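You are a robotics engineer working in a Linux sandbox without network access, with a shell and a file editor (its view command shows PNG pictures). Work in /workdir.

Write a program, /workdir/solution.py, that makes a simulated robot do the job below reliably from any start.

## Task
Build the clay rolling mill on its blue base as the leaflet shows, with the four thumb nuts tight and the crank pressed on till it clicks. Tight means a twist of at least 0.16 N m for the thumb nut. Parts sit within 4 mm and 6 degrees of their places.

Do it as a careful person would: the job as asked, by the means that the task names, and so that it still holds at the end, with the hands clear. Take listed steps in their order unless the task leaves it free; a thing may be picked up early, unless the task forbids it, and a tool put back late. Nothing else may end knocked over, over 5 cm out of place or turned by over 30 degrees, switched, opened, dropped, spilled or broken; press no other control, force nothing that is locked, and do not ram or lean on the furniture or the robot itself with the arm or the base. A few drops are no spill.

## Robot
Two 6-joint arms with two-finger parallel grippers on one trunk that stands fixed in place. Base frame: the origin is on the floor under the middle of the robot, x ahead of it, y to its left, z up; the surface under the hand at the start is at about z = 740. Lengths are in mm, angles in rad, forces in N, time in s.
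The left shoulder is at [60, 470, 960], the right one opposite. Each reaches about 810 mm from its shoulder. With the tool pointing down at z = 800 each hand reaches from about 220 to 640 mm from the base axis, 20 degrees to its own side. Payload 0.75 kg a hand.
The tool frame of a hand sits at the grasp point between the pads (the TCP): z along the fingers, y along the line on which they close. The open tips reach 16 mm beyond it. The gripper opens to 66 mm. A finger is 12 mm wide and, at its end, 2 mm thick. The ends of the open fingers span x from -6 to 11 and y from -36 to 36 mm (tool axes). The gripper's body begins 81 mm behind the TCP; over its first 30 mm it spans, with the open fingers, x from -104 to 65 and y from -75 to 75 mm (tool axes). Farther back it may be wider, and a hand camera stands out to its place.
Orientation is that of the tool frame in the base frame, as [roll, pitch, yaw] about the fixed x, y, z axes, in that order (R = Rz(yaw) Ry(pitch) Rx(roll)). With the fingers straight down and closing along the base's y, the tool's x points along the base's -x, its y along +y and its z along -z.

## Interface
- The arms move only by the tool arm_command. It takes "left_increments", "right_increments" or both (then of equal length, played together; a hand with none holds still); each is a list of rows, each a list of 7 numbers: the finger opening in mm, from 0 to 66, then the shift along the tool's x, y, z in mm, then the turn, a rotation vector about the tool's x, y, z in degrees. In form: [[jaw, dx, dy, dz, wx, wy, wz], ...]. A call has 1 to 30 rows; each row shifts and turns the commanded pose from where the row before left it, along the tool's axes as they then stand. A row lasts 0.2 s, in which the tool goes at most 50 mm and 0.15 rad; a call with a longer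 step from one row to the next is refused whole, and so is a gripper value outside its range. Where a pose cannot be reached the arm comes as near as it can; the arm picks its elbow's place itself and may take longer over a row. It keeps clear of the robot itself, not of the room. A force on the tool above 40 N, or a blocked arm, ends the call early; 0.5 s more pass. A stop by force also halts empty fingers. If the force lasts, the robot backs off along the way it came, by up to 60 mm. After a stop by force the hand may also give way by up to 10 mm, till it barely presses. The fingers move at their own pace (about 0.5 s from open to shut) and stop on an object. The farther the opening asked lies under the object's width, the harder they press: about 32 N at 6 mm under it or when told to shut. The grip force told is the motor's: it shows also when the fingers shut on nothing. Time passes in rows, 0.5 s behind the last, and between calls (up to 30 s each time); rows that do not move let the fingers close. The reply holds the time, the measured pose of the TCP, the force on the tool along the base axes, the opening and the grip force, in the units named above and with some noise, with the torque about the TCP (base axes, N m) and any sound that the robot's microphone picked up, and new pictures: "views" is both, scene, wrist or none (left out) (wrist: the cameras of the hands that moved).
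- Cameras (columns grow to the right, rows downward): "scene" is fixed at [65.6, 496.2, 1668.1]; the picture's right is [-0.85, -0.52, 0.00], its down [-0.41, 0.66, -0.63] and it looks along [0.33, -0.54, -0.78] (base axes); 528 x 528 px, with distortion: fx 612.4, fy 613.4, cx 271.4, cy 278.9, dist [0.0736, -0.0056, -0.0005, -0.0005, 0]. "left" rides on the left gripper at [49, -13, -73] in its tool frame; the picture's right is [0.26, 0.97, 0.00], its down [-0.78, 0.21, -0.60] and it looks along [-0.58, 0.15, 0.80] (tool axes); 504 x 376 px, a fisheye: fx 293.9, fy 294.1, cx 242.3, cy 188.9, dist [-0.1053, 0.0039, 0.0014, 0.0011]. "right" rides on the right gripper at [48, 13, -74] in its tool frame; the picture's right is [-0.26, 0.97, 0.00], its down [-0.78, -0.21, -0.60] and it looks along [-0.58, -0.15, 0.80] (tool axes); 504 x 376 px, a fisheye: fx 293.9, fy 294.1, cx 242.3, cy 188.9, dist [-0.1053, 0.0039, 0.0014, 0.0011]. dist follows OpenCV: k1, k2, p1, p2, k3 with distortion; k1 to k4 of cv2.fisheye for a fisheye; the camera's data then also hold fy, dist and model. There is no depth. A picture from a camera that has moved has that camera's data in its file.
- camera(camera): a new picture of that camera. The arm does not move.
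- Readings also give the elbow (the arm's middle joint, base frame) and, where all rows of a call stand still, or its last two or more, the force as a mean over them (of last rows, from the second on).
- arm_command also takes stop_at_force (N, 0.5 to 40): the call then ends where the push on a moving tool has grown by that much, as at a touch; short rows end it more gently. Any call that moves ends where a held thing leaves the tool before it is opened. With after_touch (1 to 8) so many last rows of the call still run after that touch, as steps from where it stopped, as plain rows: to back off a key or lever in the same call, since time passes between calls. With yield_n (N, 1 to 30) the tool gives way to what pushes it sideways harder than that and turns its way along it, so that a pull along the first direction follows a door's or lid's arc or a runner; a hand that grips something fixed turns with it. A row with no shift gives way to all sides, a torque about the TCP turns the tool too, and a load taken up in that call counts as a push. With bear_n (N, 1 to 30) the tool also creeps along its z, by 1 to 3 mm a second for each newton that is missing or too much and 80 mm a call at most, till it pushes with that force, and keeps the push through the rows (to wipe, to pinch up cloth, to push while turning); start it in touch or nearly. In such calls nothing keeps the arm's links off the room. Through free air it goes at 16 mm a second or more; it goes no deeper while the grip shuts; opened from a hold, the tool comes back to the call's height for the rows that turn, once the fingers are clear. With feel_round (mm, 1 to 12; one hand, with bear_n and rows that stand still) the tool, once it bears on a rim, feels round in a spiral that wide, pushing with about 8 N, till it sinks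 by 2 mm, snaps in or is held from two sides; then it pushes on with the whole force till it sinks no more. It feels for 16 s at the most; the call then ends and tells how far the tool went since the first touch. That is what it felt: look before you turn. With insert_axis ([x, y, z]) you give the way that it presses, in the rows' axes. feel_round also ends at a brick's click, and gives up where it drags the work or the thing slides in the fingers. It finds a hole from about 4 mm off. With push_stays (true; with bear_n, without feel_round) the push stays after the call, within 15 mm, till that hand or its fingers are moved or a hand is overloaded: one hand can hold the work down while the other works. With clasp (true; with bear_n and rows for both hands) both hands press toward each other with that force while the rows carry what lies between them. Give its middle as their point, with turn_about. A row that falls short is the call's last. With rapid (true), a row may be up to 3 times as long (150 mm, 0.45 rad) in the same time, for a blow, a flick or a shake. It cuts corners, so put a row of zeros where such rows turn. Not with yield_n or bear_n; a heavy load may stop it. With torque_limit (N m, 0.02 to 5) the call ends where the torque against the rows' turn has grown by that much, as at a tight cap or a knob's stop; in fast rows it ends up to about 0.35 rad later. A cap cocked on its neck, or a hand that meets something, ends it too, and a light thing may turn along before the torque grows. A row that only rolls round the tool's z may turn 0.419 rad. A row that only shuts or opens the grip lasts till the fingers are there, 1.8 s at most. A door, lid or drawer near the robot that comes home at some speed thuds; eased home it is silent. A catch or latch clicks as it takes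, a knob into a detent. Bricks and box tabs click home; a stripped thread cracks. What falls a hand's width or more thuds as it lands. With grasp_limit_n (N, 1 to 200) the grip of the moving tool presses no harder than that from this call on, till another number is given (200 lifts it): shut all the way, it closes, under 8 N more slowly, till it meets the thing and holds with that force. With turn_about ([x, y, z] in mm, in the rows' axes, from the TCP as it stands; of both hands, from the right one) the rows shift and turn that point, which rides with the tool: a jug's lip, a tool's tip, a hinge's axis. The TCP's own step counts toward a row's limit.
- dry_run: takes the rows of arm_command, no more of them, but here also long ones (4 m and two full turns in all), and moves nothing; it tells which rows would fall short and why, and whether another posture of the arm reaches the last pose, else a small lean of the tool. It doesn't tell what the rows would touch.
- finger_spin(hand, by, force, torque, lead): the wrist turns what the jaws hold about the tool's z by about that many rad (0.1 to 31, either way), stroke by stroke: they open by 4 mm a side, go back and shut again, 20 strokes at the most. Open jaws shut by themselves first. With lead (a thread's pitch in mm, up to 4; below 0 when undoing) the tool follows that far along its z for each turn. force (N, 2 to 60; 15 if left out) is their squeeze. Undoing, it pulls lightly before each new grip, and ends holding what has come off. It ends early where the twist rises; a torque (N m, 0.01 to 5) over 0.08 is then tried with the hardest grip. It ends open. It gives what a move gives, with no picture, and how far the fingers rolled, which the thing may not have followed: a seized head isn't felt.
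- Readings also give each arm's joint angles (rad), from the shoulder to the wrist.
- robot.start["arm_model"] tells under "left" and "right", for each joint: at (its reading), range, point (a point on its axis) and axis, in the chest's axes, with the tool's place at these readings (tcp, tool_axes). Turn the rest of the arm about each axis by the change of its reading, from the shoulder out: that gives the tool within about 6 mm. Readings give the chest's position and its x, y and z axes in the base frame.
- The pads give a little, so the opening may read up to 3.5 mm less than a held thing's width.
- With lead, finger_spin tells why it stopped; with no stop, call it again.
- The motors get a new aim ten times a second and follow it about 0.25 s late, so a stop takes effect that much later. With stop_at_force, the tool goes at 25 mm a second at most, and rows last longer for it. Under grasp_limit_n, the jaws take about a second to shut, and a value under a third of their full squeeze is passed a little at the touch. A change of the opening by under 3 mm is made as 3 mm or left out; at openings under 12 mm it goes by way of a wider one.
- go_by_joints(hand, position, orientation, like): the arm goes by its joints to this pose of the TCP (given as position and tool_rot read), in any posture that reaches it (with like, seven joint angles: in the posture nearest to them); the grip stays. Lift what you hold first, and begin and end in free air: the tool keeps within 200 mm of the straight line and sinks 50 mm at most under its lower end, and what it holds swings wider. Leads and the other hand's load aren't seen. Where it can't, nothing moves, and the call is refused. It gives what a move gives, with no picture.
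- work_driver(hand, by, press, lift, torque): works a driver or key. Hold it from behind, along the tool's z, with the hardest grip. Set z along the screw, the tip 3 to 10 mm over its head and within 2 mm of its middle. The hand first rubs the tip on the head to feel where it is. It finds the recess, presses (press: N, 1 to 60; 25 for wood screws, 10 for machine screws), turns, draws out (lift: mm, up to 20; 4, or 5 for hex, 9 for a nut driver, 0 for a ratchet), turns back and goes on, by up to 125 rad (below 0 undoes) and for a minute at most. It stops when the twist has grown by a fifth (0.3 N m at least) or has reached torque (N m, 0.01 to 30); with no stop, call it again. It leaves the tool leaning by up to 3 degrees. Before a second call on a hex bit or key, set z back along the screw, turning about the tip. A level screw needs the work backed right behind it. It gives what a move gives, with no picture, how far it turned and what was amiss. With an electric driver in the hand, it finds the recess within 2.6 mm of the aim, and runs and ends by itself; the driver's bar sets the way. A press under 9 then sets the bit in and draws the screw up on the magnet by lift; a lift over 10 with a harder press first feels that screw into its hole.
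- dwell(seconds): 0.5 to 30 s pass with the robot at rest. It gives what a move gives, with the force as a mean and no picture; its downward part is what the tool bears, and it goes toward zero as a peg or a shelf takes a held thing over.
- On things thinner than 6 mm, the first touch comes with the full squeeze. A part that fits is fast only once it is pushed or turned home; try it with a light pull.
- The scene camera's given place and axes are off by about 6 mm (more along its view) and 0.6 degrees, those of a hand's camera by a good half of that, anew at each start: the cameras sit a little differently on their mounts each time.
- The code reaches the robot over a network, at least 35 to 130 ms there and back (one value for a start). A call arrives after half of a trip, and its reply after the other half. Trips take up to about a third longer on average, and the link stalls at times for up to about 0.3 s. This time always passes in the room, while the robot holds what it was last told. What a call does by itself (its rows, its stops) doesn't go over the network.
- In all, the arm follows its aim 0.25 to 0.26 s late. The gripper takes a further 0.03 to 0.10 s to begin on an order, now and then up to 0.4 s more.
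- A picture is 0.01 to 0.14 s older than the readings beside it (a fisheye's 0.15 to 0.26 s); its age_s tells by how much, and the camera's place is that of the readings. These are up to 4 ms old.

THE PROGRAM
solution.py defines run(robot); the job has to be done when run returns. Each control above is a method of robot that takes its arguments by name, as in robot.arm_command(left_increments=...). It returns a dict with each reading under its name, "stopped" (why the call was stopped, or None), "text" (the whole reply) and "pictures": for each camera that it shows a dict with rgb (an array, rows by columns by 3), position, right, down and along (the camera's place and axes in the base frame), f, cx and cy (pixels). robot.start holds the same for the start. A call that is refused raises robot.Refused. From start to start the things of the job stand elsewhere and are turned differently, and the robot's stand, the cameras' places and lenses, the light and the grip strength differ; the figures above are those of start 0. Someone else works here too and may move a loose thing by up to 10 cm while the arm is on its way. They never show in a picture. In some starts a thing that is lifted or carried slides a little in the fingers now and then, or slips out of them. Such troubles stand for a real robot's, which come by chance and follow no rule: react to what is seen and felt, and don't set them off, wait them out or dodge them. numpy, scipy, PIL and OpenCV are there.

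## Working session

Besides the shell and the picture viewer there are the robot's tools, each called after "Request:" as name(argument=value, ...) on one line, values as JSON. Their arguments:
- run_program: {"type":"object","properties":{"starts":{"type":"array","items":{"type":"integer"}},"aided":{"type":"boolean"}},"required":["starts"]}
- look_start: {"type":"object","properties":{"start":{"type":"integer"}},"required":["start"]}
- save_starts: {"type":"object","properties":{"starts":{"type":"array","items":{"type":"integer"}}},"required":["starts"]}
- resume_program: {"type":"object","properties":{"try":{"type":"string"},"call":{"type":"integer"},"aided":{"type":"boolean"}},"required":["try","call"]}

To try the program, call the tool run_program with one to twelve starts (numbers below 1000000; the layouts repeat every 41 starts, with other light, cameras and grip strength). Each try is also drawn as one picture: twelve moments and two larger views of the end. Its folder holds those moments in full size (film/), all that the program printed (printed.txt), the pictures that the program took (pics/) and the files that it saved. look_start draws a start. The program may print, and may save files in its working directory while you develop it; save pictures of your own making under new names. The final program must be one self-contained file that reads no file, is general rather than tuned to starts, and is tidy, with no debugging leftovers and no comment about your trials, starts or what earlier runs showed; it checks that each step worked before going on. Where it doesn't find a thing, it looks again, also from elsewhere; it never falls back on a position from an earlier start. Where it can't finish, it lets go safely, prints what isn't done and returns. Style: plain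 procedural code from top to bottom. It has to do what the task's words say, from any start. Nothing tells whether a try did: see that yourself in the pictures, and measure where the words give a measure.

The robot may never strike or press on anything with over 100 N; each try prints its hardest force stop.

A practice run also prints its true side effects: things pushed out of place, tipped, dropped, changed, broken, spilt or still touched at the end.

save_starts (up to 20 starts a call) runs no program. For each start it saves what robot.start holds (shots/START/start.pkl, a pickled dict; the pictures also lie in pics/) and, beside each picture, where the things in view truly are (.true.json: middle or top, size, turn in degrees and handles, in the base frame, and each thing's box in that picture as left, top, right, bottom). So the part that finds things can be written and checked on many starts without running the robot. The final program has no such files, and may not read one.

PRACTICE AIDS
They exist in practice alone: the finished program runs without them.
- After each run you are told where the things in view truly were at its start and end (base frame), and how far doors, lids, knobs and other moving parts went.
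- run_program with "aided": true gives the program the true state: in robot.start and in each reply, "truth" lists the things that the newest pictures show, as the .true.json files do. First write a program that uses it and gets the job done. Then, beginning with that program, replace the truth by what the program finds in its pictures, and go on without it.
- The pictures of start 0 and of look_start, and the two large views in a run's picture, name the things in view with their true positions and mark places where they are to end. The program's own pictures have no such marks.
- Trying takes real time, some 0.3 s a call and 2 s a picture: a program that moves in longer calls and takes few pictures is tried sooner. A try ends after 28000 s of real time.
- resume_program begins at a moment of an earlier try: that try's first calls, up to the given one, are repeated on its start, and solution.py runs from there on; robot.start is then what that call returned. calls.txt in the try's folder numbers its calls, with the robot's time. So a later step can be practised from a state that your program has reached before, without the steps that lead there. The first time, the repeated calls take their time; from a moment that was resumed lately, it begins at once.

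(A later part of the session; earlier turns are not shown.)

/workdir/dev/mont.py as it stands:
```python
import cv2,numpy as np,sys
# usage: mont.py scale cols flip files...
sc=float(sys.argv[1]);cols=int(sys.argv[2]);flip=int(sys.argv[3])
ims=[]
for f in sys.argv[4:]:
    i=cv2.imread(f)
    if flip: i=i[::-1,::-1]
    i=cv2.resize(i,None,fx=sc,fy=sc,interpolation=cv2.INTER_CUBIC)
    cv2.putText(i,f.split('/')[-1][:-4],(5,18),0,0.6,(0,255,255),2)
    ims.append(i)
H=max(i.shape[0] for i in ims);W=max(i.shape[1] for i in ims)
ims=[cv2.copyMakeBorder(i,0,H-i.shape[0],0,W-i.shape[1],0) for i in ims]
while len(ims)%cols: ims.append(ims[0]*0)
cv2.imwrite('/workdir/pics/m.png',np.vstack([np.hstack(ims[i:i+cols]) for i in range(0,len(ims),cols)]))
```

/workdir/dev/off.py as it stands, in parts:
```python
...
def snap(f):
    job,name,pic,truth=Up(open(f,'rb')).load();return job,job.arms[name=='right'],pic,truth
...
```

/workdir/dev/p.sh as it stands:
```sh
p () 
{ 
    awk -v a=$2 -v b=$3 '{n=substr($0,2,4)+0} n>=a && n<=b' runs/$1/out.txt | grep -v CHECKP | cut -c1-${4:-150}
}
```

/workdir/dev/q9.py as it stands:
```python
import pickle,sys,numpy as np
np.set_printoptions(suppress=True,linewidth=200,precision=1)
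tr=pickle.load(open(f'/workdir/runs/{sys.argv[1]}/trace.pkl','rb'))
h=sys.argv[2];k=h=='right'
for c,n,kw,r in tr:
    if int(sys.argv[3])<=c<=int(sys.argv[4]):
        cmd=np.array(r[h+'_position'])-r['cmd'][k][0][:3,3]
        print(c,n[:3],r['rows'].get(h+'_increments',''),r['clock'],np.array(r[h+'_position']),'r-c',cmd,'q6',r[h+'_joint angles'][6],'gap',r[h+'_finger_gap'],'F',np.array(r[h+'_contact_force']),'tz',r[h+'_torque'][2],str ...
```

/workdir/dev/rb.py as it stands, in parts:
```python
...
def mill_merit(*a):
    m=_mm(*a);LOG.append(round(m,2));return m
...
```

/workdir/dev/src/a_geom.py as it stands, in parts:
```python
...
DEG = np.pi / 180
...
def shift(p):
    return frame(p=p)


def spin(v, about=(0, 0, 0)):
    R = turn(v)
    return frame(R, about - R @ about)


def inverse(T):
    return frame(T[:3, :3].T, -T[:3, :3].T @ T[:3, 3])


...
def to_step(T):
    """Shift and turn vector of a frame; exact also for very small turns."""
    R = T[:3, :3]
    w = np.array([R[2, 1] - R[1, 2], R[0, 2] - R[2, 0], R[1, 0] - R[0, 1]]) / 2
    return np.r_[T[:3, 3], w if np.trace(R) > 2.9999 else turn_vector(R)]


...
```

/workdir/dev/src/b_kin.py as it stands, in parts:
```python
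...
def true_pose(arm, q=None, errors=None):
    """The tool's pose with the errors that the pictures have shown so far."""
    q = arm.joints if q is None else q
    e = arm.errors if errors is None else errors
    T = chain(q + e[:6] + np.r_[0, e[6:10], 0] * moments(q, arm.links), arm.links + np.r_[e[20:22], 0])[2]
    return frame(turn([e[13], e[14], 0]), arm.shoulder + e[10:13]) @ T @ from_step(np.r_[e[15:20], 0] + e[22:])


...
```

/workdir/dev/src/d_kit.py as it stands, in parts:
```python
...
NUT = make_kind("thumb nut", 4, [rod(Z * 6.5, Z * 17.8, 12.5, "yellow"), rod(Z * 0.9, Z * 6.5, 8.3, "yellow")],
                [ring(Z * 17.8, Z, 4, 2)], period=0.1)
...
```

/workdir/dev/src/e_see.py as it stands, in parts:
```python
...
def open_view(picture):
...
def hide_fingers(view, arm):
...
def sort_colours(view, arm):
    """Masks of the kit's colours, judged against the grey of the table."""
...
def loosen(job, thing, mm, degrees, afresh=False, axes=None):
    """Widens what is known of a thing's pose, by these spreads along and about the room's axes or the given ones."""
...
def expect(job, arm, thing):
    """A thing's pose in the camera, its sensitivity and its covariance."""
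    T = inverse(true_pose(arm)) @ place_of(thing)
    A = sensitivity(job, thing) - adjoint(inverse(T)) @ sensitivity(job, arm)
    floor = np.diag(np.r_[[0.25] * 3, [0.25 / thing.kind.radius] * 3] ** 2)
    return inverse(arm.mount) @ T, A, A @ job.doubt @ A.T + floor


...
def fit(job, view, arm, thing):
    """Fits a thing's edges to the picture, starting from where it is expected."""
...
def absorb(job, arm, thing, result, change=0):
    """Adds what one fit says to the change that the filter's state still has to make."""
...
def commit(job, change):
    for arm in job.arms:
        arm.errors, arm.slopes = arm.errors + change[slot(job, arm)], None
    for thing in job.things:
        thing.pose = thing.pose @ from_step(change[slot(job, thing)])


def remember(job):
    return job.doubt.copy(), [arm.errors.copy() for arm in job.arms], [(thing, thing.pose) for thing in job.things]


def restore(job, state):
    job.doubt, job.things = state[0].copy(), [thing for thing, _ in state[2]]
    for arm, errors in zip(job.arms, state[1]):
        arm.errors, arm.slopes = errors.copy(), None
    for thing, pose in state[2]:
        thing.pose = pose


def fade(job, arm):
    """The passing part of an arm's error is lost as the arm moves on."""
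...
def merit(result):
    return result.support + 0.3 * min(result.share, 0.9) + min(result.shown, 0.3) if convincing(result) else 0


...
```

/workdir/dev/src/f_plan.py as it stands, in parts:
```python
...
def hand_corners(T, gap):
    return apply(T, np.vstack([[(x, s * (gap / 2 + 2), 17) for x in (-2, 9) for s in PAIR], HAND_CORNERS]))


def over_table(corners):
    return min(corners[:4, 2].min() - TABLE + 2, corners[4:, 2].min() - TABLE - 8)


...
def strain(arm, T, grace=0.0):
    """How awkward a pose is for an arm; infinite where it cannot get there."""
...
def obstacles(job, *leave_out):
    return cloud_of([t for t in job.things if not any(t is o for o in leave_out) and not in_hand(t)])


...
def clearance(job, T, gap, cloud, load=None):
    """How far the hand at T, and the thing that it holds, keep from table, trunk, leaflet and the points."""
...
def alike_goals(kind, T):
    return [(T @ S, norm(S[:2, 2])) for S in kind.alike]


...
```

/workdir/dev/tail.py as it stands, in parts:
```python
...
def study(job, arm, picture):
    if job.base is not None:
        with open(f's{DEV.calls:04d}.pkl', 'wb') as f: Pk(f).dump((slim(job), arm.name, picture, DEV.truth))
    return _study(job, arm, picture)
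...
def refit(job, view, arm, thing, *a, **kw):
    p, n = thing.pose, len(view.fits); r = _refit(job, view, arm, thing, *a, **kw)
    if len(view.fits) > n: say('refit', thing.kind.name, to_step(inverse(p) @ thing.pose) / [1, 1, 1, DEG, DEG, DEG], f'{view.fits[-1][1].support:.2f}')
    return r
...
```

```bash
cd /workdir && . dev/p.sh; p 054_start65 620 676 130 | grep -v "look"; echo ...; p 054_start65 740 830 130 | grep -vE "look|settle|grip|roll"
```

```text
[ 623]     settle [-0.4  0.8  0.4] [ 0.  -0.  -0.3] F [-8.5  4.4  3.8]
[ 624]     settle [ 0.4 -0.6 -0.4] [ 0.1 -0.3  0.2] F [ 0.6 -2.5  5.2]
[ 625]     grip l 0 gap 24.4 force 32.9
[ 627]     fit_part left seat:thumb nut[-27.   66.2 113. ]
[ 629]       !! arm_command stopped: stopped in row 6 (left hand): the held thing left the tool; the commanded pose is now the  | 
[ 630]       FORGET thumb nut#98@[327. 204. 795.]
[ 630]       TROUBLE the thumb nut slipped out of the fingers
[ 630] fill_seat seat:thumb nut[-27.   66.2 113. ]
[ 633]   examine  [316.  267.7 749.4]
[ 642]     FALLEN thumb nut [316. 268. 749.] thumb nut#242@[322. 262. 746.]up[-0.8 -0.   0.6]v0.0 [(10.9, 6, 0), (10.8, 6, 0), (10
[ 642]   move_part move(thumb nut#242@[322. 262. 746.]up[-0.8 -0.   0.6]v0.0 c1.9 to [340. 260. 740.])
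[ 642]     take thumb nut#242@[322. 262. 746.]up[-0.8 -0.   0.6]v0.0 way(left c0.9 lean-1 at[-4.9 -0.  20.3] jaw39)
[ 648]       settle [0.6 0.3 1.5] [-0.  -0.1  0.4] F [2.3 1.  6. ]
[ 652]       settle [-0.5  0.4 -0.1] [-0.1  0.1  0.1] F [-9.5  3.9  4.2]
[ 653]       grip l 0 gap 24.8 force 32.7
[ 655]     set_down left [340. 260. 740.]
[ 655]       TROUBLE the thumb nut cannot be set down as it is held
[ 655] set_down left [322.1 261.7 747.1]
[ 660]   settle [-0.3 -0.2 -3.3] [ 0.3  0.2 -0.4] F [-9.5  3.9  5.2]
[ 661]   feed [317.1 273.6 765.2] miss [-0.4 -0.   1.5] [ 0.2  0.  -0. ] F [-8.7  5.7  6.7]
[ 662]   grip l 35 gap 33.6 force 0.2
[ 664] fill_seat seat:thumb nut[-27.   66.2 113. ]
[ 664]   move_part move(thumb nut#242@[322. 262. 748.]up[-0.8  0.2  0.6]v0.0 c2.5 to [340. 260. 740.])
[ 664]     take thumb nut#242@[322. 262. 748.]up[-0.8  0.2  0.6]v0.0 way(left c1.5 lean-1 at[-4.9 -0.  20.3] jaw39)
[ 669]       settle [ 0.4 -0.1  0.6] [0.  0.1 0.2] F [ 3.  -0.8  5.5]
[ 671]       settle [ 0.1  0.9 -0.1] [ 0.1 -0.1  0.3] F [-7.1  5.6  4.7]
[ 672]       grip l 0 gap 24.8 force 33.2
[ 674]     set_down left [340. 260. 740.]
[ 674]       TROUBLE the thumb nut cannot be set down as it is held
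[ 674] set_down left [321.8 261.7 748.1]
...
[ 741]     set_down left [340. 260. 740.]
[ 741]       TROUBLE the thumb nut cannot be set down as it is held
[ 741] set_down left [323.8 260.7 748.3]
[ 747]   feed [310.7 261.5 767.5] miss [ 0.3 -0.3  2.2] [-0.1  0.1  0.2] F [-7.7  7.1  5.2]
[ 750] fill_seat seat:thumb nut[-27.   66.2 113. ]
[ 750]   move_part move(thumb nut#242@[323. 261. 748.]up[-0.7  0.4  0.6]v0.0 c1.8 to [340. 260. 740.])
[ 750]     take thumb nut#242@[323. 261. 748.]up[-0.7  0.4  0.6]v0.0 way(left c0.8 lean-1 at[-4.9 -0.  20.3] jaw39)
[ 762]       refit thumb nut [ 1.9 -2.2 -1.8  3.5  4.5  0.1] 0.93
[ 762]     set_down left [340. 260. 740.]
[ 762]       TROUBLE the thumb nut cannot be set down as it is held
[ 762] set_down left [323.3 261.  748.2]
[ 768]   feed [308.8 260.6 766.9] miss [0.3 0.4 1. ] [-0.2  0.1  0.1] F [-6.7  7.2  5. ]
[ 771] fill_seat seat:thumb nut[-27.   66.2 113. ]
[ 771]   move_part move(thumb nut#242@[323. 261. 748.]up[-0.8 -0.   0.6]v0.0 c1.9 to [340. 260. 740.])
[ 771]     take thumb nut#242@[323. 261. 748.]up[-0.8 -0.   0.6]v0.0 way(left c0.9 lean-1 at[-4.9 -0.  20.3] jaw39)
[ 774]       TROUBLE the thumb nut is not where it was
[ 774] fill_seat seat:thumb nut[-27.   66.2 113. ]
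[ 774]   move_part move(thumb nut#100@[ 279. -100.  740.] c5.9 to [460. 120. 740.])
[ 774]     take thumb nut#100@[ 279. -100.  740.] way(left c4.2 lean10 at[ 1.8  0.  22. ] jaw39)
[ 789]     set_down left [460. 120. 740.]
[ 795]       feed [462.1 117.9 762.4] miss [ 0.1  1.3 -0.4] [ 0.2  0.1 -0. ] F [ 5.  -3.7  9.5]
[ 798] fill_seat seat:thumb nut[-27.   66.2 113. ]
[ 798]   take thumb nut#100@[460. 118. 740.] way(left c0.2 lean0 at[ 0.   0.  20.5] jaw39)
[ 810]     fit_part left seat:thumb nut[-27.   66.2 113. ]
[ 824]       feed [307.4 114.2 882.3] miss [ 0.4 -0.7  0.2] [-0.2 -0.3  0.1] F [-2.6  2.4  7.9]
[ 824]       tighten left seat:thumb nut[-27.   66.2 113. ] 7.0
```

```bash
cd /workdir/dev && export OMP_NUM_THREADS=1 && sed -n 40,80p off.py; cat > x1.py <<'E'
exec(open('/workdir/dev/off.py').read())
for n in (655,674,741):
    job,arm,view=snap(f'/workdir/runs/054_start65/s{n:04d}.pkl')[:3]
    arm=job.arms[0];t=arm.held;tool=inverse(t.pose);print('tool in nut',tool[:3,3],'lean',np.arccos(-tool[2,2])/DEG,'y tilt',np.arcsin(tool[2,1])/DEG)
    out=[]
    for T,e in alike_goals(NUT,shift((340,260,740))):
        G=T@tool;out.append((round(strain(arm,shift(Z*25)@G,2.5),1),round(over_table(hand_corners(G,35)),1),round(clearance(job,G,35,obstacles(job)),1)))
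    print(sorted(out)[:5])
E
python3 x1.py 2>&1| sed 's/np.float64//g'
```

```text
ALLKINDS={k.name:k for k in KINDS+[REST]}
class Up(pickle.Unpickler):
    def persistent_load(s,i): return None if i=='robot' else ALLKINDS[i]
def snap(f):
    job,name,pic,truth=Up(open(f,'rb')).load();return job,job.arms[name=='right'],pic,truth
def ck(f): return Up(open(f,'rb')).load()
tool in nut [-5.2  -1.39 19.89] lean 52.01855659063268 y tilt 2.2560654768923174e-30
[((0.7), (2.9), (-26.9)), ((0.7), (2.9), (-8.1)), ((0.7), (2.9), (-5.2)), ((0.7), (2.9), (-1.5)), ((0.7), (2.9), (2.9))]
tool in nut [-5.12 -0.   19.96] lean 52.14041045153179 y tilt 2.2560654768923174e-30
[((0.7), (2.8), (-27.0)), ((0.7), (2.8), (-8.1)), ((0.7), (2.8), (-5.2)), ((0.7), (2.8), (-1.7)), ((0.7), (2.8), (2.8))]
tool in nut [-2.44  4.22 20.4 ] lean 52.02286184882752 y tilt 2.2560654768923174e-30
[((0.7), (3.5), (-27.0)), ((0.7), (3.5), (-7.7)), ((0.7), (3.5), (-5.5)), ((0.7), (3.5), (-2.4)), ((0.7), (3.5), (3.5))]
```

```bash
cd /workdir/dev && export OMP_NUM_THREADS=1 && cat > x1.py <<'E'
exec(open('/workdir/dev/off.py').read())
for n in (655,674,741):
    job,arm,pic,_=snap(f'/workdir/runs/054_start65/s{n:04d}.pkl')
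    view=study(job,arm,pic)
    t=arm.held;tool=inverse(t.pose);print('tool in nut',tool[:3,3],'lean',np.arccos(-tool[2,2])/DEG,'y tilt',np.arcsin(tool[2,1])/DEG)
    slips = [shift((x, 0, z)) @ spin(Y * a * DEG, 12 * Z) for x, z, a in product((0, -6, 6), (0, -6, 6), (0, -12, 12))]
    refit(job, view, arm, arm.held, [S @ arm.held.pose for S in slips], (2.5, 0.2, 2.5), (0.5, 5, 0.5), true_pose(arm))
    t=arm.held;tool=inverse(t.pose);print('tool in nut',tool[:3,3],'lean',np.arccos(-tool[2,2])/DEG,'y tilt',np.arcsin(tool[2,1])/DEG)
    out=[]
    for T,e in alike_goals(NUT,shift((340,260,740))):
        G=T@tool;out.append((round(strain(arm,shift(Z*25)@G,2.5),1),round(over_table(hand_corners(G,35)),1),round(clearance(job,G,35,obstacles(job)),1)))
    print(sorted(out)[:5])
E
python3 x1.py 2>&1| sed 's/np.float64//g'; python3 mont.py 0.8 2 0 ../runs/054_start65/v0655.jpg ../runs/054_start65/v0741.jpg
```

```text
tool in nut [-7.84 -2.13 20.72] lean 56.99592827763529 y tilt 0.5371424150466121
tool in nut [-7.84 -2.13 20.72] lean 56.99592827763529 y tilt 0.5371424150466121
[((0.7), (-4.7), (-31.2)), ((0.7), (-4.7), (-7.6)), ((0.7), (-4.7), (-5.0)), ((0.7), (-4.7), (-4.7)), ((0.7), (-4.7), (-4.7))]
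tool in nut [-9.03  0.03 20.77] lean 57.102387285682035 y tilt 0.6099047691584851
tool in nut [-9.03  0.03 20.77] lean 57.102387285682035 y tilt 0.6099047691584851
[((0.7), (-4.9), (-31.1)), ((0.7), (-4.9), (-8.9)), ((0.7), (-4.9), (-5.3)), ((0.7), (-4.9), (-4.9)), ((0.7), (-4.9), (-4.9))]
tool in nut [-4.48  7.96 21.37] lean 57.30784782846654 y tilt 0.9548904876028892
tool in nut [-4.48  7.96 21.37] lean 57.30784782846654 y tilt 0.9548904876028892
[((0.7), (-4.8), (-31.7)), ((0.7), (-4.8), (-9.1)), ((0.7), (-4.8), (-6.0)), ((0.7), (-4.8), (-4.8)), ((0.7), (-4.8), (-4.8))]
```

View /workdir/pics/m.png

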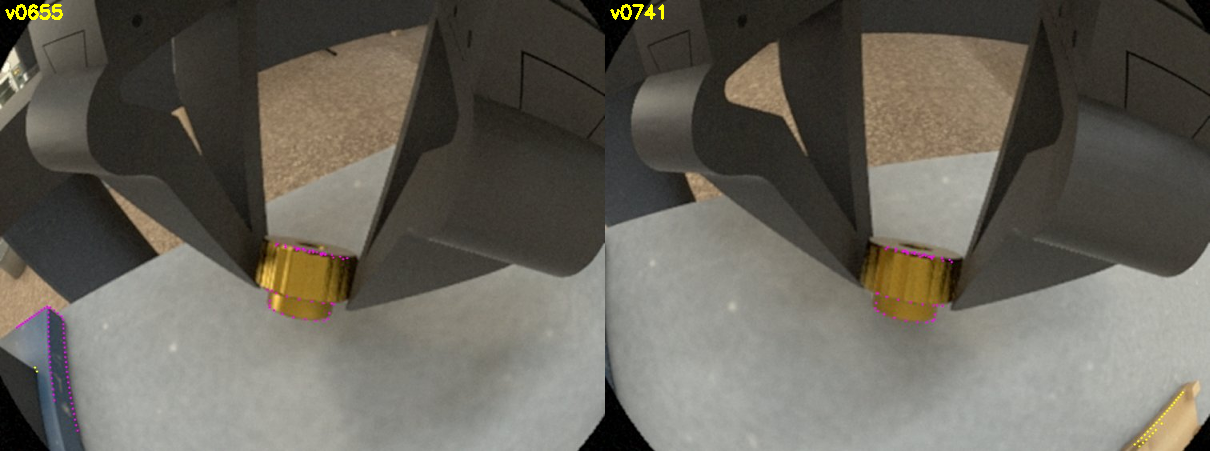

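```bash
cd /workdir && . dev/p.sh; p 054_start67 268 470 140 | grep -vE "  look|settle|CHECK"
```

```text
[ 269]         !! arm_command stopped: stopped in row 1 (left hand): the force on the tool passed its limit at 40 N (the readings | stops so
[ 272]         !! arm_command stopped: stopped in row 1 (left hand): the force on the tool passed its limit at 40 N (the readings | stops so
[ 274]         !! arm_command stopped: stopped in row 7 (left hand): the force on the tool passed its limit at 40 N (the readings | stops so
[ 277]         !! arm_command stopped: stopped in row 1 (left hand): the force on the tool passed its limit at 40 N (the readings | stops so
[ 278]       feed [374.5  23.5 796.3] miss [ 14.5 -12.  -28.5] [  13.8   12.  -113.1] F [-7.7 11.7  1.1]
[ 279]       !! arm_command stopped: stopped in row 19 (left hand): the held thing left the tool; the commanded pose is now the | stops so f
[ 280]       FORGET idle roller#118@[372.  32. 823.]up[-0.4  0.2  0.9]v0.0
[ 280]       TROUBLE the idle roller slipped out of the fingers
[ 280] fill_seat seat:idle roller[ 0.  0. 46.]
[ 280]   return_to_seat seat:idle roller[ 0.  0. 46.]
[ 290]     TROUBLE the idle roller does not sit in its place
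[ 290] fill_seat seat:idle roller[ 0.  0. 46.]
[ 296]   examine  [354.3   6.2 755. ]
[ 309]     FALLEN idle roller [354.   6. 755.] None [(3.5, 9, 0), (3.4, 10, 0), (3.2, 9, 1), (3.2, 9, 1)]
[ 409]   examine  [380.1  39.3 755. ]
[ 420]     FALLEN idle roller [380.  39. 755.] idle roller#245@[354.  17. 772.]up[ 0.1 -0.   1. ]v0.0 [(7.6, 9, 1), (7.6, 9, 1), (3.8, 9, 1)
[ 420]   take idle roller#245@[354.  17. 772.]up[ 0.1 -0.   1. ]v0.0 way(left c3.0 lean-10 at[ 0.  0. 12.] jaw46)
[ 430]     grip l 0 gap 30.9 force 33.3
[ 432]     fit_part left seat:idle roller[ 0.  0. 46.]
[ 449]       feed [369.3  25.7 800.5] miss [ 0.7 -0.6  1.6] [-0.3  0.  -0.1] F [-0.7  0.2  4.7]
[ 449]       lower_part left seat:idle roller[ 0.  0. 46.] 2
[ 450]         feed [369.3  25.7 798.5] miss [ 0.6 -0.3  0.3] [-0.1  0.   0.1] F [ 1.5 -4.4  9. ]
[ 452]         grip l 44 gap 43.9 force 0.0
[ 455]   SEATED idle roller seen True [ 0.6 -0.3  0.3 -1.1  0.   0.6]
[ 455] fill_seat seat:feed board[45.  0.  8.]
[ 455]   take feed board#113@[ 630. -143.  740.] way(right c8.3 lean30 at[  0.  -48.2  70. ] jaw66)
```

```bash
cd /workdir && . dev/p.sh; p 054_start67 236 269 170; python3 dev/q9.py 054_start67 left 255 279
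```

```text
[ 236]         !! arm_command stopped: stopped in row 1 (left hand): the arm was blocked; the commanded pose is now the measured  | stops so far: 5
[ 237]       feed [374.3  22.3 796.3] miss [ -6.2  -1.2 -31.2] [  26.4    5.3 -138.7] F [-9.9 15.  -2.6]
[ 238]       !! arm_command stopped: stopped in row 7 (left hand): the arm was blocked; the commanded pose is now the measured  | stops so far: 6
[ 241]         !! arm_command stopped: stopped in row 1 (left hand): the arm was blocked; the commanded pose is now the measured  | stops so far: 7
[ 242]       settle [ -4.3  -6.1 -12. ] [  25.5    7.6 -136.4] F [-14.   20.4  -2.6]
[ 243]       look l gap37.6 bas101:0.8/1.0/s2.2 bea124:1.0/0.9/s1.1 HELD UNSEEN [-2.7  0.   8.3]
[ 245]         !! arm_command stopped: stopped in row 1 (left hand): the arm was blocked; the commanded pose is now the measured  | stops so far: 8
[ 246]       settle [ -4.   -4.6 -12.3] [  25.8    6.9 -138.8] F [-14.3  19.3  -4.1]
[ 247]         !! arm_command stopped: stopped in row 11 (left hand): the arm was blocked; the commanded pose is now the measured | stops so far: 9
[ 250]         !! arm_command stopped: stopped in row 1 (left hand): the arm was blocked; the commanded pose is now the measured  | stops so far: 10
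[ 251]       feed [375.   23.4 796.3] miss [ -6.2  -0.4 -31.6] [  25.3    9.3 -137.3] F [-18.2  25.5  -3.4]
[ 252]       !! arm_command stopped: stopped in row 8 (left hand): the arm was blocked; the commanded pose is now the measured  | stops so far: 11
[ 256]         !! arm_command stopped: stopped in row 1 (left hand): the arm was blocked; the commanded pose is now the measured  | stops so far: 12
[ 257]       settle [-4.7 -6.4 -7.5] [  22.9    9.8 -127. ] F [-19.1  27.8  -4.2]
[ 258]       look l gap39.3 bas101:0.8/0.9/s3.1 bea120:1.0/0.8/s1.7 bea124:1.0/0.7/s2.4 HELD UNSEEN [-2.7  0.   8.3]
[ 260]         !! arm_command stopped: stopped in row 1 (left hand): the arm was blocked; the commanded pose is now the measured  | stops so far: 13
[ 261]       settle [ -5.4  -3.8 -10.3] [  23.5    8.8 -131.5] F [-18.9  26.8  -3.8]
[ 262]         !! arm_command stopped: stopped in row 13 (left hand): the arm was blocked; the commanded pose is now the measured | stops so far: 14
[ 265]       feed [374.5  26.5 796.3] miss [ -6.4   0.6 -27.3] [  22.7   10.6 -127.4] F [ 15.1 -24.6   2.6]
[ 266]       !! arm_command stopped: stopped in row 8 (left hand): the arm was blocked; the commanded pose is now the measured  | stops so far: 15
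[ 269]         !! arm_command stopped: stopped in row 1 (left hand): the force on the tool passed its limit at 40 N (the readings | stops so far: 16, the hardest at 40 N
255 arm 1 442.2 [386.3  25.5 822.6] r-c [ 1.7  4.6 -3.6] q6 1.709 gap 39.1 F [-13.9  19.9   3.5] tz 1.93 
256 arm 1 443.4 [386.4  25.5 820.4] r-c [ 3.4  4.7 -2.2] q6 1.67 gap 40.1 F [-19.1  27.8  -4.2] tz 0.36 stopped in row 1 (left hand): the arm wa
257 go_  444.2 [386.3  25.2 820.5] r-c [-0.1 -0.3  0.1] q6 1.691 gap 39.4 F [-11.8  16.6  -4.8] tz 0.35 
258 arm 1 445.1 [386.3  25.2 820.5] r-c [ -3.4   4.3 -19.8] q6 1.693 gap 39.3 F [-3.2  4.2 -2.9] tz 0.36 
259 arm 1 446.8 [386.4  25.2 820.5] r-c [ -1.9   5.4 -20. ] q6 1.691 gap 39.3 F [ 12.5 -21.   -0.2] tz 1.88 
260 arm 1 448.0 [386.4  25.8 821.7] r-c [ -0.9   6.8 -18.9] q6 1.653 gap 40.0 F [-18.9  26.8  -3.8] tz 0.36 stopped in row 1 (left hand): the arm wa
261 go_  448.9 [386.4  25.6 821.3] r-c [ 0.  -0.2 -0.4] q6 1.67 gap 39.1 F [-9.6 13.5 -5.5] tz 0.39 
262 arm 30 452.1 [386.4  25.3 821.7] r-c [ 3.8  7.8 -1.8] q6 1.66 gap 39.6 F [-18.   27.9  -3.5] tz 0.39 stopped in row 13 (left hand): the arm w
263 go_  452.9 [386.6  25.4 820.6] r-c [ 0.2  0.1 -1.1] q6 1.677 gap 38.8 F [-12.9  19.3  -6.9] tz 0.36 
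264 arm 1 453.8 [386.6  25.5 820.7] r-c [ -0.9   4.7 -19.5] q6 1.677 gap 38.6 F [  5.8 -10.6  -2.8] tz 1.74 
265 arm 1 454.6 [385.9  26.6 821.1] r-c [ -0.4   6.2 -18.8] q6 1.599 gap 39.8 F [ 15.1 -24.6   2.6] tz 2.11 
266 arm 30 456.7 [385.9  26.9 820.8] r-c [  1.4   8.3 -21.6] q6 1.562 gap 40.1 F [-9.3 11.4 -2.7] tz 0.52 stopped in row 8 (left hand): the arm wa
267 go_  457.6 [386.2  27.9 819.9] r-c [ 0.3  1.  -0.9] q6 1.58 gap 38.9 F [  8.4 -13.1  -0.9] tz 0.4 
268 arm 1 458.6 [386.4  28.8 821.7] r-c [ -1.2   7.6 -19.3] q6 1.56 gap 38.8 F [ 13.7 -23.9   5.1] tz 1.78 
269 arm 1 459.9 [382.3  31.7 825.8] r-c [ -4.   11.6 -15.4] q6 1.456 gap 38.1 F [-18.4  25.2   0.4] tz 0.32 stopped in row 1 (left hand): the force 
270 go_  460.7 [379.4  31.9 823.9] r-c [-2.9  0.2 -1.9] q6 1.473 gap 37.1 F [ 13.8 -27.2   2. ] tz 0.4 
271 arm 1 461.6 [379.3  31.8 823.7] r-c [ -6.    4.4 -21.7] q6 1.475 gap 37.1 F [ 12.3 -26.4   2.5] tz 0.42 
272 arm 1 463.7 [376.8  33.6 824.8] r-c [-6.9  6.9 -9.2] q6 1.436 gap 36.6 F [-2.4  2.   1. ] tz 0.24 stopped in row 1 (left hand): the force 
273 go_  464.6 [375.6  34.2 826.6] r-c [-1.2  0.6  1.8] q6 1.445 gap 35.5 F [-17.   25.6  -2.8] tz 0.15 
274 arm 30 466.5 [371.6  34.5 823.6] r-c [-13.1  18.4  -0.2] q6 1.442 gap 35.0 F [ 3.  -6.3  0.7] tz 0.08 stopped in row 7 (left hand): the force 
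275 go_  467.4 [370.7  35.1 825.1] r-c [-0.9  0.6  1.5] q6 1.449 gap 34.3 F [-15.9  23.6  -2.4] tz 0.13 
276 arm 1 468.2 [366.7  35.9 820.5] r-c [ -6.8   6.3 -11.3] q6 1.421 gap 34.3 F [  8.4 -20.    8.2] tz 1.21 
277 arm 1 469.3 [365.1  35.8 822.5] r-c [-8.7  7.7 -8.9] q6 1.372 gap 35.0 F [-7.7 11.7  1.1] tz 0.12 stopped in row 1 (left hand): the force 
278 go_  470.2 [364.6  36.2 822.8] r-c [-0.5  0.4  0.3] q6 1.374 gap 34.7 F [-7.9 11.1 -2. ] tz 0.13 
279 arm 30 475.0 [372.9  29.7 829.4] r-c [-11.4  11.1 -13. ] q6 0.672 gap 0.0 F [ 0.7 -1.8  0.4] tz -0.09 stopped in row 19 (left hand): the held 
```

```bash
cd /workdir && . dev/p.sh; p 054_start67 196 236 170; python3 dev/q9.py 054_start67 left 212 226
```

```text
[ 196]       feed [379.6 -45.2 882.3] miss [-0.2  0.3  1.1] [0.2 0.2 0.5] F [0.8 2.7 5.5]
[ 196]       lower_part right seat:bearing block[  0.  -66.2  16. ] 96.0
[ 198]         feed [379.6 -46.3 852.3] miss [ 1.2 -1.   0.1] [-0.5 -0.   0.1] F [-6.2 -3.9  5.1]
[ 199]         feed [379.5 -46.3 822.3] miss [ 0.7 -1.  -0.5] [-0.4  0.1  0.3] F [2.4 5.3 5.7]
[ 200]         feed [379.5 -46.3 794.3] miss [ 1.3 -0.8 -0.7] [-0.1 -0.1  0.1] F [-2.  -0.6  4.6]
[ 202]         grip r 26 gap 26.4 force 0.0
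[ 205]       look r gap26.4 bas101:1.0/0.9/s2.9 cap146:1.0/1.0/s2.0 bea120:1.0/0.9/s1.4 bea124:1.0/1.0/s0.9
[ 205]   SEATED bearing block seen True [ 0.4 -0.   0.6 -0.   0.2 -0.1]
[ 205] fill_seat seat:idle roller[ 0.  0. 46.]
[ 205]   take idle roller#118@[565. 268. 762.] way(left c1.7 lean-10 at[0. 0. 8.] jaw46)
[ 210]     look l gap46.2 idl118:0.9/1.0/s0.8 thu121:0.9/1.0/s1.0
[ 212]     look l gap46.2 idl118:0.8/0.9/s1.8 cap109:1.0/1.0/s1.1 thu121:1.0/1.0/s1.0
[ 212]     settle [ 0.2 -0.5  1.8] [-0.1 -0.3 -0.1] F [0.  0.6 3.8]
[ 217]     settle [-0.3  0.4  0.9] [-0.1 -0.1  0. ] F [20.2 -8.1 -6.4]
[ 218]     grip l 0 gap 30.9 force 33.1
[ 220]     look l gap30.9 cap109:1.0/1.0/s0.7 thu121:1.0/1.0/s0.8 idl118:0.5/1.0/s1.0 HELD  [-2.7  0.1  7.6]
[ 220]     fit_part left seat:idle roller[ 0.  0. 46.]
[ 223]       look l gap31.1 bas101:0.7/0.9/s1.6 idl118:0.5/0.9/s1.8 bea120:1.0/1.0/s1.1 bea124:0.4/1.0/s1.4 HELD  [-2.7  0.   8.3]
[ 224]       !! arm_command stopped: stopped in row 20 (left hand): the arm was blocked; the commanded pose is now the measured | stops so far: 1
[ 227]         !! arm_command stopped: stopped in row 1 (left hand): the arm was blocked; the commanded pose is now the measured  | stops so far: 2
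[ 228]       settle [ -3.9  -4.6 -10.9] [  27.6    3.6 -139.7] F [-7.2  9.3 -1.5]
[ 229]       look l gap37.2 bas101:0.8/1.0/s3.2 bea124:1.0/0.9/s1.6 HELD UNSEEN [-2.7  0.   8.3]
[ 231]         !! arm_command stopped: stopped in row 1 (left hand): the arm was blocked; the commanded pose is now the measured  | stops so far: 3
[ 232]       settle [ -3.6  -4.4 -12.3] [  27.5    3.  -139.3] F [-8.2  9.8 -1.7]
[ 233]         !! arm_command stopped: stopped in row 11 (left hand): the arm was blocked; the commanded pose is now the measured | stops so far: 4
[ 236]         !! arm_command stopped: stopped in row 1 (left hand): the arm was blocked; the commanded pose is now the measured  | stops so far: 5
212 arm 1 383.6 [564.1 273.5 791.2] r-c [-0.7  2.1 -4.6] q6 2.051 gap 46.2 F [0.  0.6 3.8] tz -0.08 
213 arm 5 385.5 [566.2 268.  770.9] r-c [-5.5  3.5 -6.8] q6 2.051 gap 46.2 F [-18.7   7.9   3.7] tz -0.12 
214 arm 1 386.4 [567.4 267.2 769.8] r-c [-1.3 -0.4 -3.6] q6 2.051 gap 46.2 F [-2.5  0.8  4.2] tz 0.05 
215 arm 1 387.2 [566.3 267.7 767.9] r-c [-0.7 -1.1 -3.8] q6 2.051 gap 46.2 F [-2.3 -0.1  3.3] tz 0.09 
216 arm 1 388.1 [565.  268.2 767.6] r-c [ -8.3   1.  -27. ] q6 2.051 gap 46.2 F [ 6.1 -3.2 -7.1] tz 0.04 
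217 arm 1 388.9 [565.7 268.3 767.8] r-c [ -7.8   0.7 -26.8] q6 2.047 gap 46.2 F [20.2 -8.1 -6.4] tz -0.06 
218 arm 1 390.0 [565.8 268.6 768. ] r-c [ -7.7   1.  -26.6] q6 2.044 gap 30.9 F [ 4.8 -3.1 -1.4] tz 0.09 
219 arm 5 391.6 [564.  269.6 787.8] r-c [ -8.4   1.6 -30.7] q6 2.051 gap 30.9 F [22.5 -8.5 -9.1] tz -0.02 
220 arm 1 392.5 [563.8 269.8 787.9] r-c [ -8.6   1.8 -30.6] q6 2.051 gap 30.9 F [21.5 -7.6 -9. ] tz -0.03 
221 go_  393.6 [564.3 270.  788. ] r-c [ -8.1   2.  -30.5] q6 2.051 gap 30.9 F [ 1.4 -1.1 -2.7] tz 0.0 
222 arm 22 399.2 [379.1  20.4 825.8] r-c [-1.7  1.7 -6.2] q6 2.435 gap 31.1 F [ 3.1 -5.3  3.5] tz -0.07 
223 arm 1 400.1 [379.   20.5 825.4] r-c [-1.8  1.8 -6.6] q6 2.435 gap 31.1 F [ 1.7 -4.7  3.7] tz -0.08 
224 arm 30 405.4 [385.2  23.8 823.7] r-c [  3.   9. -20.] q6 1.897 gap 37.2 F [ 4.9 -6.7  0.3] tz 0.22 stopped in row 20 (left hand): the arm w
225 go_  406.2 [385.1  23.5 823.5] r-c [-0.1 -0.3 -0.2] q6 1.909 gap 36.7 F [-5.8  7.6 -4.4] tz 0.22 
226 arm 1 407.1 [385.3  23.6 823.6] r-c [-1.2  4.5 -8.2] q6 1.909 gap 36.6 F [-18.2  24.1   0.7] tz 1.68 
```

```bash
cd /workdir && . dev/p.sh; p 054_start71 225 312 150 | grep -v " look" | cut -c1-130; grep '!!' runs/054_start62/out.txt | grep -v snap | cut -c1-120
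```

```text
[ 225]       refit idle roller [-0.  -0.1 -0.2 -6.6  0.1  0.3] 0.96
[ 233]       settle [-0.4 -0.3  3. ] [5.2 0.2 0.8] F [ 2.1 -2.6  0.9]
[ 236]       feed [336.1 -50.1 796.7] miss [ 0.3  1.  -7.4] [ 0.6  0.5 -0.8] F [ 1.6 -6.  13.6]
[ 238]       settle [0.2 0.1 0.7] [-0.1 -0.  -0.3] F [-0.9 -1.3 -9.3]
[ 239]       refit idle roller [-0.1  1.1 -0.7 -3.4  0.1  0.4] 0.95
[ 247]       settle [-0.2 -1.4  1.6] [6.  0.3 1.4] F [-4.9 12.6  2.7]
[ 250]       feed [336.  -55.  797.1] miss [-0.3  1.7 -8.5] [0.4 0.8 0.1] F [-4.8 13.6 10.3]
[ 256]       settle [ 1.5 -1.5  1.5] [-0.2 -0.4 -0. ] F [ 0.8 -1.3 -8.7]
[ 265]       settle [ 0.8 -0.8  1.1] [4.  0.  1.1] F [ 5.4 -9.9 -8.1]
[ 268]       feed [334.5 -53.3 796.9] miss [  2.3  -5.8 -24.4] [0.3 0.3 1. ] F [ 0.5 -4.1  0.2]
[ 274]       settle [  0.5  -0.9 -10.8] [2.2 0.7 0.8] F [  6.3 -15.4  -7.3]
[ 283]       settle [ 1.6 -3.7  0.3] [2.  0.5 0.9] F [ 2.  -4.2  0.9]
[ 286]       feed [337.5 -53.2 796.9] miss [  3.5  -9.4 -21.2] [-0.   0.1  1. ] F [ 2.9 -6.1 -0.9]
[ 287]       TROUBLE the idle roller does not go in
[ 287] set_down left [470.4 116.  762. ]
[ 292]   settle [ 0.9 -0.4 -1.1] [-0.9 -0.  -0.1] F [-16.5  10.7   1.1]
[ 293]   feed [470.3 118.7 771. ] miss [0.1 0.6 0.1] [0.1 0.1 0. ] F [ 0.1 -0.1  7.9]
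[ 294]   grip l 42 gap 42.0 force 0.0
[ 296] fill_seat seat:idle roller[ 0.  0. 46.]
[ 296]   take idle roller#74@[470. 115. 763.] way(left c2.7 lean-10 at[0. 0. 8.] jaw46)
[ 305]     settle [ 0.6 -0.9  2. ] [-0.3 -0.3 -0.1] F [ 0.5 -0.8 -8.2]
[ 312]     settle [-0.9  0.5 -2. ] [ 0.   0.3 -0.1] F [ 7.5 -5.4 -7.8]
[  99]       !! arm_command stopped: stopped in row 3 (right hand): the force on the tool passed its limit at 40 N (the 
[ 102]       !! arm_command stopped: stopped in row 3 (right hand): the force on the tool passed its limit at 40 N (the 
[ 105]       !! arm_command stopped: stopped in row 4 (right hand): the force on the tool passed its limit at 40 N (the 
```

```bash
cd /workdir && . dev/p.sh; p 054_start71 205 228 170 | cut -c1-170; p 054_start71 312 345 150 | cut -c1-150| grep -vE "grip"; cd dev; python3 mont.py 0.6 3 0 ../runs/054_start71/v021[7-9].jpg ../runs/054_start71/v022[0-9].jpg ../runs/054_start71/v023[0-9].jpg  ../runs/054_start71/v025[0-9].jpg
```

```text
[ 205]       settle [-0.2  0.1 -0.4] [ 0.  -0.2  0.2] F [-1.3  2.6 -8.5]
[ 208]       feed [336.2 -50.3 796.5] miss [-1.1  2.1 -9. ] [0.9 0.8 0.1] F [ 3.2 -8.9 18.2]
[ 210]       settle [-0.3  0.   0.4] [-0.3 -0.2 -0.2] F [ -0.5  -0.8 -11.4]
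[ 211]       look l gap31.2 bas111:0.8/0.9/s1.9 thu79:0.8/1.0/s1.7 idl74:0.8/0.8/s4.8 HELD  [-1.2 -0.   8. ]
[ 211]       refit idle roller [-0.  -0.2 -0.6 -1.8  0.   0.2] 0.98
[ 219]       settle [-1.5  0.8 -0.6] [4.1 0.1 0.9] F [1.5 0.3 1.5]
[ 222]       feed [336.2 -50.7 796.6] miss [ 0.8  1.9 -7.4] [ 0.6  0.5 -0.5] F [  7.4 -16.   14.5]
[ 224]       settle [-0.2  0.2  1.1] [-0.2 -0.  -0. ] F [  1.8  -3.8 -10.9]
[ 225]       look l gap31.2 bas111:0.8/0.9/s2.0 thu79:0.6/1.0/s1.0 HELD UNSEEN [-1.1 -0.   8.6]
[ 225]       refit idle roller [-0.  -0.1 -0.2 -6.6  0.1  0.3] 0.96
[ 312]     settle [-0.9  0.5 -2. ] [ 0.   0.3 -0.1] F [ 7.5 -5.4 -7.8]
[ 315]     look l gap31.2 bas111:1.0/0.9/s1.0 dri73:0.9/1.0/s0.9 thu79:1.0/1.0/s0.9 idl74:0.7/0.9/s0.4 bea78:1.0/1.0/s3.1 HELD  [-1.9 -0.  10.1]
[ 315]     fit_part left seat:idle roller[ 0.  0. 46.]
[ 318]       look l gap31.2 idl74:0.9/0.9/s0.8 bea78:1.0/0.9/s1.4 bea113:1.0/0.9/s6.0 HELD  [-1.9 -0.   9.9]
[ 320]       settle [-0.1  0.1  2.4] [-0.1 -0.   0.4] F [-2.3  7.7  2.2]
[ 321]       look l gap31.2 bas111:0.9/0.8/s5.0 thu79:0.9/1.0/s1.9 idl74:0.9/1.0/s0.3 bea78:1.0/1.0/s2.2 bea113:0.9/0.9/s1.9 HELD  [-1.9 -0.   9.9]
[ 325]       settle [-0.2 -0.2 -0.5] [-0.2  0.4 -0.2] F [ 3.3 -5.9 -6.6]
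[ 326]       feed [338.1 -43.3 798. ] miss [ 0.5 -1.   0.4] [-0.1  0.1  0.1] F [ 0.1 -1.2  6.2]
[ 326]       lower_part left seat:idle roller[ 0.  0. 46.] 2
[ 327]         feed [338.1 -43.3 796. ] miss [ 0.4  1.5 -0.6] [ 0.1 -0.2  0.1] F [-11.5  21.7   3.9]
[ 332]       look l gap44.0 bas111:0.9/0.9/s3.0 idl74:1.0/0.9/s3.0 bea78:1.0/1.0/s2.1 bea113:1.0/1.0/s1.9
[ 332]   SEATED idle roller seen True [-0.3  1.7  0.6  0.9  0.  -0. ]
[ 332] fill_seat seat:feed board[45.  0.  8.]
[ 332]   take feed board#114@[ 494. -284.  740.] way(right c1.6 lean0 at[ 0.   0.  65.5] jaw66)
[ 337]     look r gap66.0 bas111:0.9/0.9/s3.0 fee114:1.0/1.0/s1.6 cap112:0.7/1.0/s1.4
[ 339]     look r gap66.0 bas111:0.9/1.0/s2.3 fee114:1.0/1.0/s1.2 cap112:0.8/1.0/s1.3
[ 339]     settle [ 0.9  0.4 -0.4] [-0.  -0.2  0. ] F [2.6 1.6 6.1]
[ 343]     settle [-0.3 -0.7  0.4] [ 0.1  0.1 -0. ] F [ 4.2  1.6 -7.9][ WARN:0@0.006] global loadsave.cpp:275 findDecoder imread_('../runs/054_start71/v021[7-9].jpg'): can't open/read file: check file path/integrity
Traceback (most recent call last):
  File "/workdir/dev/mont.py", line 8, in <module>
    i=cv2.resize(i,None,fx=sc,fy=sc,interpolation=cv2.INTER_CUBIC)
cv2.error: OpenCV(4.12.0) /io/opencv/modules/imgproc/src/resize.cpp:4208: error: (-215:Assertion failed) !ssize.empty() in function 'resize'
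```

View /workdir/pics/m.png

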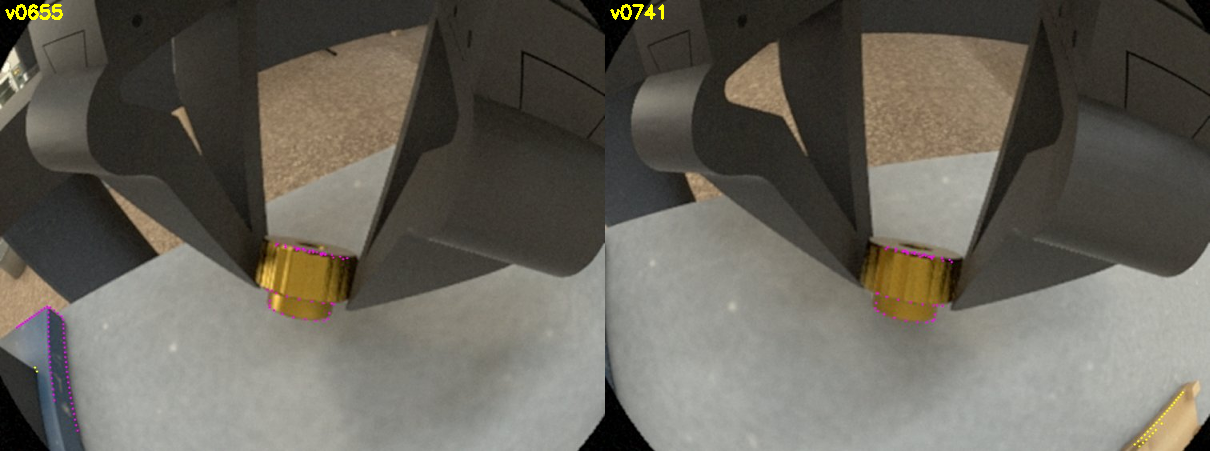

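```bash
cd /workdir && . dev/p.sh; p 054_start71 170 205 170 | grep -E "look|refit|SEAT|feed" | cut -c1-170; cd dev; python3 mont.py 0.55 3 0 $(ls ../runs/054_start71/v0{18,19,20,21}*.jpg | tail -6)
```

```text
[ 170]         feed [ 335.9 -108.9  821.6] miss [ 0.4 -0.6  0. ] [-0.   0.  -0.1] F [2.  3.4 5.9]
[ 171]         feed [ 335.9 -108.9  793.6] miss [ 0.2 -0.6  0.4] [-0.1 -0.1  0.1] F [3.7 4.  5.2]
[ 176]       look r gap26.4 bas111:1.0/0.9/s1.2 thu80:1.0/1.0/s1.0 bea78:1.0/0.9/s1.0 bea113:1.0/1.0/s1.4
[ 176]   SEATED bearing block seen True [-0.2 -0.5 -0.1 -0.7  0.2 -0.2]
[ 181]     look l gap46.2 bas111:0.9/0.9/s2.7 idl74:1.0/1.0/s0.8 bea78:1.0/1.0/s1.4
[ 183]     look l gap46.2 bas111:0.9/0.7/s1.3 idl74:1.0/0.9/s1.4 thu79:1.0/1.0/s1.4 bea78:1.0/1.0/s0.8
[ 193]     look l gap31.2 bas111:1.0/0.9/s1.1 thu79:1.0/1.0/s1.2 idl74:0.7/1.0/s0.3 bea78:1.0/0.8/s3.8 HELD  [-1.2 -0.   8.7]
[ 196]       look l gap31.2 bas111:0.8/0.9/s3.2 thu79:0.7/0.7/s1.3 idl74:0.8/1.0/s0.8 HELD  [-1.1  0.   8.5]
[ 198]       look l gap31.2 bas111:0.8/0.8/s1.4 thu79:0.5/1.0/s1.7 idl74:0.8/1.0/s0.3 HELD  [-1.1  0.   8.5]ls: cannot access '../runs/054_start71/v020*.jpg': No such file or directory
```

View /workdir/pics/m.png

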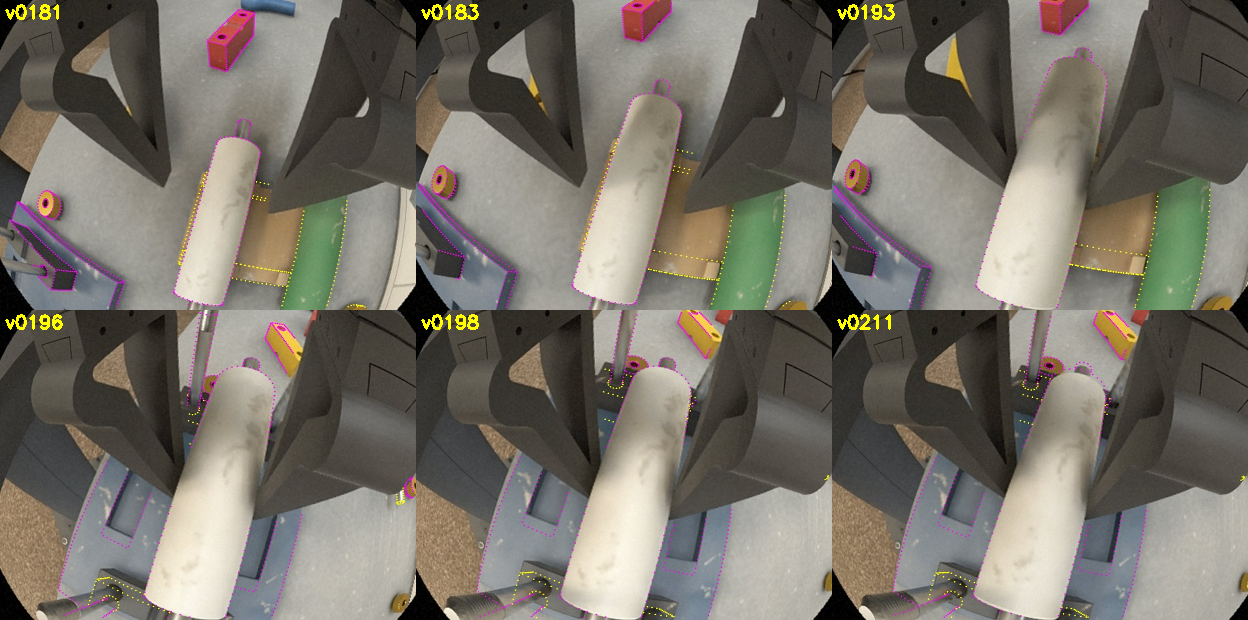

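```bash
cd /workdir/dev && export OMP_NUM_THREADS=1 && cat rb.py; cat > x1.py <<'E'
exec(open('/workdir/dev/off.py').read())
def prep(job,arm,pic):
    fade(job,arm);job.looks+=1;view=open_view(pic);view.known,view.fits=np.zeros_like(view.free),[];hide_fingers(view,arm);sort_colours(view,arm);return view
for n in (196,198):
    job,arm,pic,tr=snap(f'/workdir/runs/054_start71/s{n:04d}.pkl')
    view=prep(job,arm,pic);before=remember(job)
    C0,A,S=expect(job,arm,job.base);print('prior sd',np.sqrt(np.diag(S))/[1,1,1,DEG,DEG,DEG])
    for d,l in [((0,0,0),0),((0,0,0),7)]+[((x,y,0),3) for x,y in((0,6),(0,-6),(6,0),(-6,0))]:
        job.base.pose=shift(d)@job.base.pose;loosen(job,job.base,(l,l,0),(0,0,l/2.3))
        t0=time.time();r=fit(job,view,arm,job.base);commit(job,absorb(job,arm,job.base,r))
        print(n,d,l,'merit',round(merit(r),2),round(r.support,2),round(r.agreement,2),round(r.surprise,1),to_step(inverse(C0)@r.C)/[1,1,1,DEG,DEG,DEG],'mill',round(mill_merit(job,view,arm),2),round(time.time()-t0,2))
        restore(job,before)
E
python3 x1.py 2>&1| sed 's/np.float64//g'
```

```text
exec(open('/workdir/dev/off.py').read())
import re
LOG=[]
_mm=mill_merit
def mill_merit(*a):
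    m=_mm(*a);LOG.append(round(m,2));return m
def tb(tr):
    b=[t for t in tr if t['name']=='rolling mill base'];return np.r_[b[0]['centre'][:2],b[0]['yaw']] if b else None
for d in sys.argv[1:]:
    S=sorted(glob.glob(d+'/s*.pkl'))
    for l in open(d+'/out.txt'):
        if 'refit base' not in l: continue
        n=int(l[1:5]);f=f'{d}/s{n:04d}.pkl';job,arm,pic,tr=snap(f);now=tb(tr);prev=None
        for g in S[:S.index(f)][::-1][:8]:
            prev=tb(snap(g)[3])
            if prev is not None: break
        LOG.clear();p=job.base.pose;study(job,arm,pic)
        print(d[-11:],n,'old',re.sub(r'\s+',' ',l.split('refit base')[1])[:36],'| parts',len(mill_of(job))-1,LOG,'new',(to_step(inverse(p)@job.base.pose)/[1,1,1,DEG,DEG,DEG])[[0,1,5]].round(1),'true',None if now is None or prev is None else (now-prev).round(1))
prior sd [0.88 0.79 0.64 0.21 0.22 0.25]
196 (0, 0, 0) 0 merit 0 0.76 0.71 7.2 [-3.03  0.27  0.41  0.59  0.67 -1.38] mill 1.23 0.07
196 (0, 0, 0) 7 merit 1.41 0.87 0.77 3.3 [-3.19 -7.83  0.23 -0.47  0.44 -2.79] mill 0.5 0.07
196 (0, 6, 0) 3 merit 1.49 0.94 0.93 2.7 [-3.06  0.67  0.24  0.02 -0.13 -2.24] mill 1.3 0.06
196 (0, -6, 0) 3 merit 0 0.79 0.75 5.5 [ -3.19 -10.76   0.38  -0.16   1.06  -2.52] mill 0.5 0.06
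196 (6, 0, 0) 3 merit 0 0.81 0.72 6.8 [ -3.18 -10.89   0.38  -0.21   1.06  -2.54] mill 0.5 0.06
196 (-6, 0, 0) 3 merit 1.5 0.94 0.93 2.1 [-3.06  0.67  0.25  0.02 -0.13 -2.24] mill 1.3 0.06
prior sd [0.59 0.62 0.52 0.18 0.18 0.22]
198 (0, 0, 0) 0 merit 1.34 0.81 0.7 1.4 [-0.13  0.1   0.02 -0.23  0.01  0.08] mill 0.44 0.04
198 (0, 0, 0) 7 merit 1.34 0.81 0.69 2.5 [ 0.03 -4.26  0.07 -0.18  0.4   0.13] mill 0.47 0.07
198 (0, 6, 0) 3 merit 1.49 0.92 0.91 1.8 [-0.44  8.3  -0.12 -0.01 -0.28  0.67] mill 1.66 0.06
198 (0, -6, 0) 3 merit 1.35 0.83 0.7 2.5 [ 0.03 -4.29  0.07 -0.19  0.4   0.13] mill 0.47 0.06
198 (6, 0, 0) 3 merit 1.33 0.81 0.69 3.4 [ 0.03 -4.21  0.07 -0.18  0.41  0.14] mill 0.47 0.07
198 (-6, 0, 0) 3 merit 1.46 0.9 0.84 3.7 [-0.45  8.19 -0.09 -0.07 -0.27  0.67] mill 1.66 0.07
```

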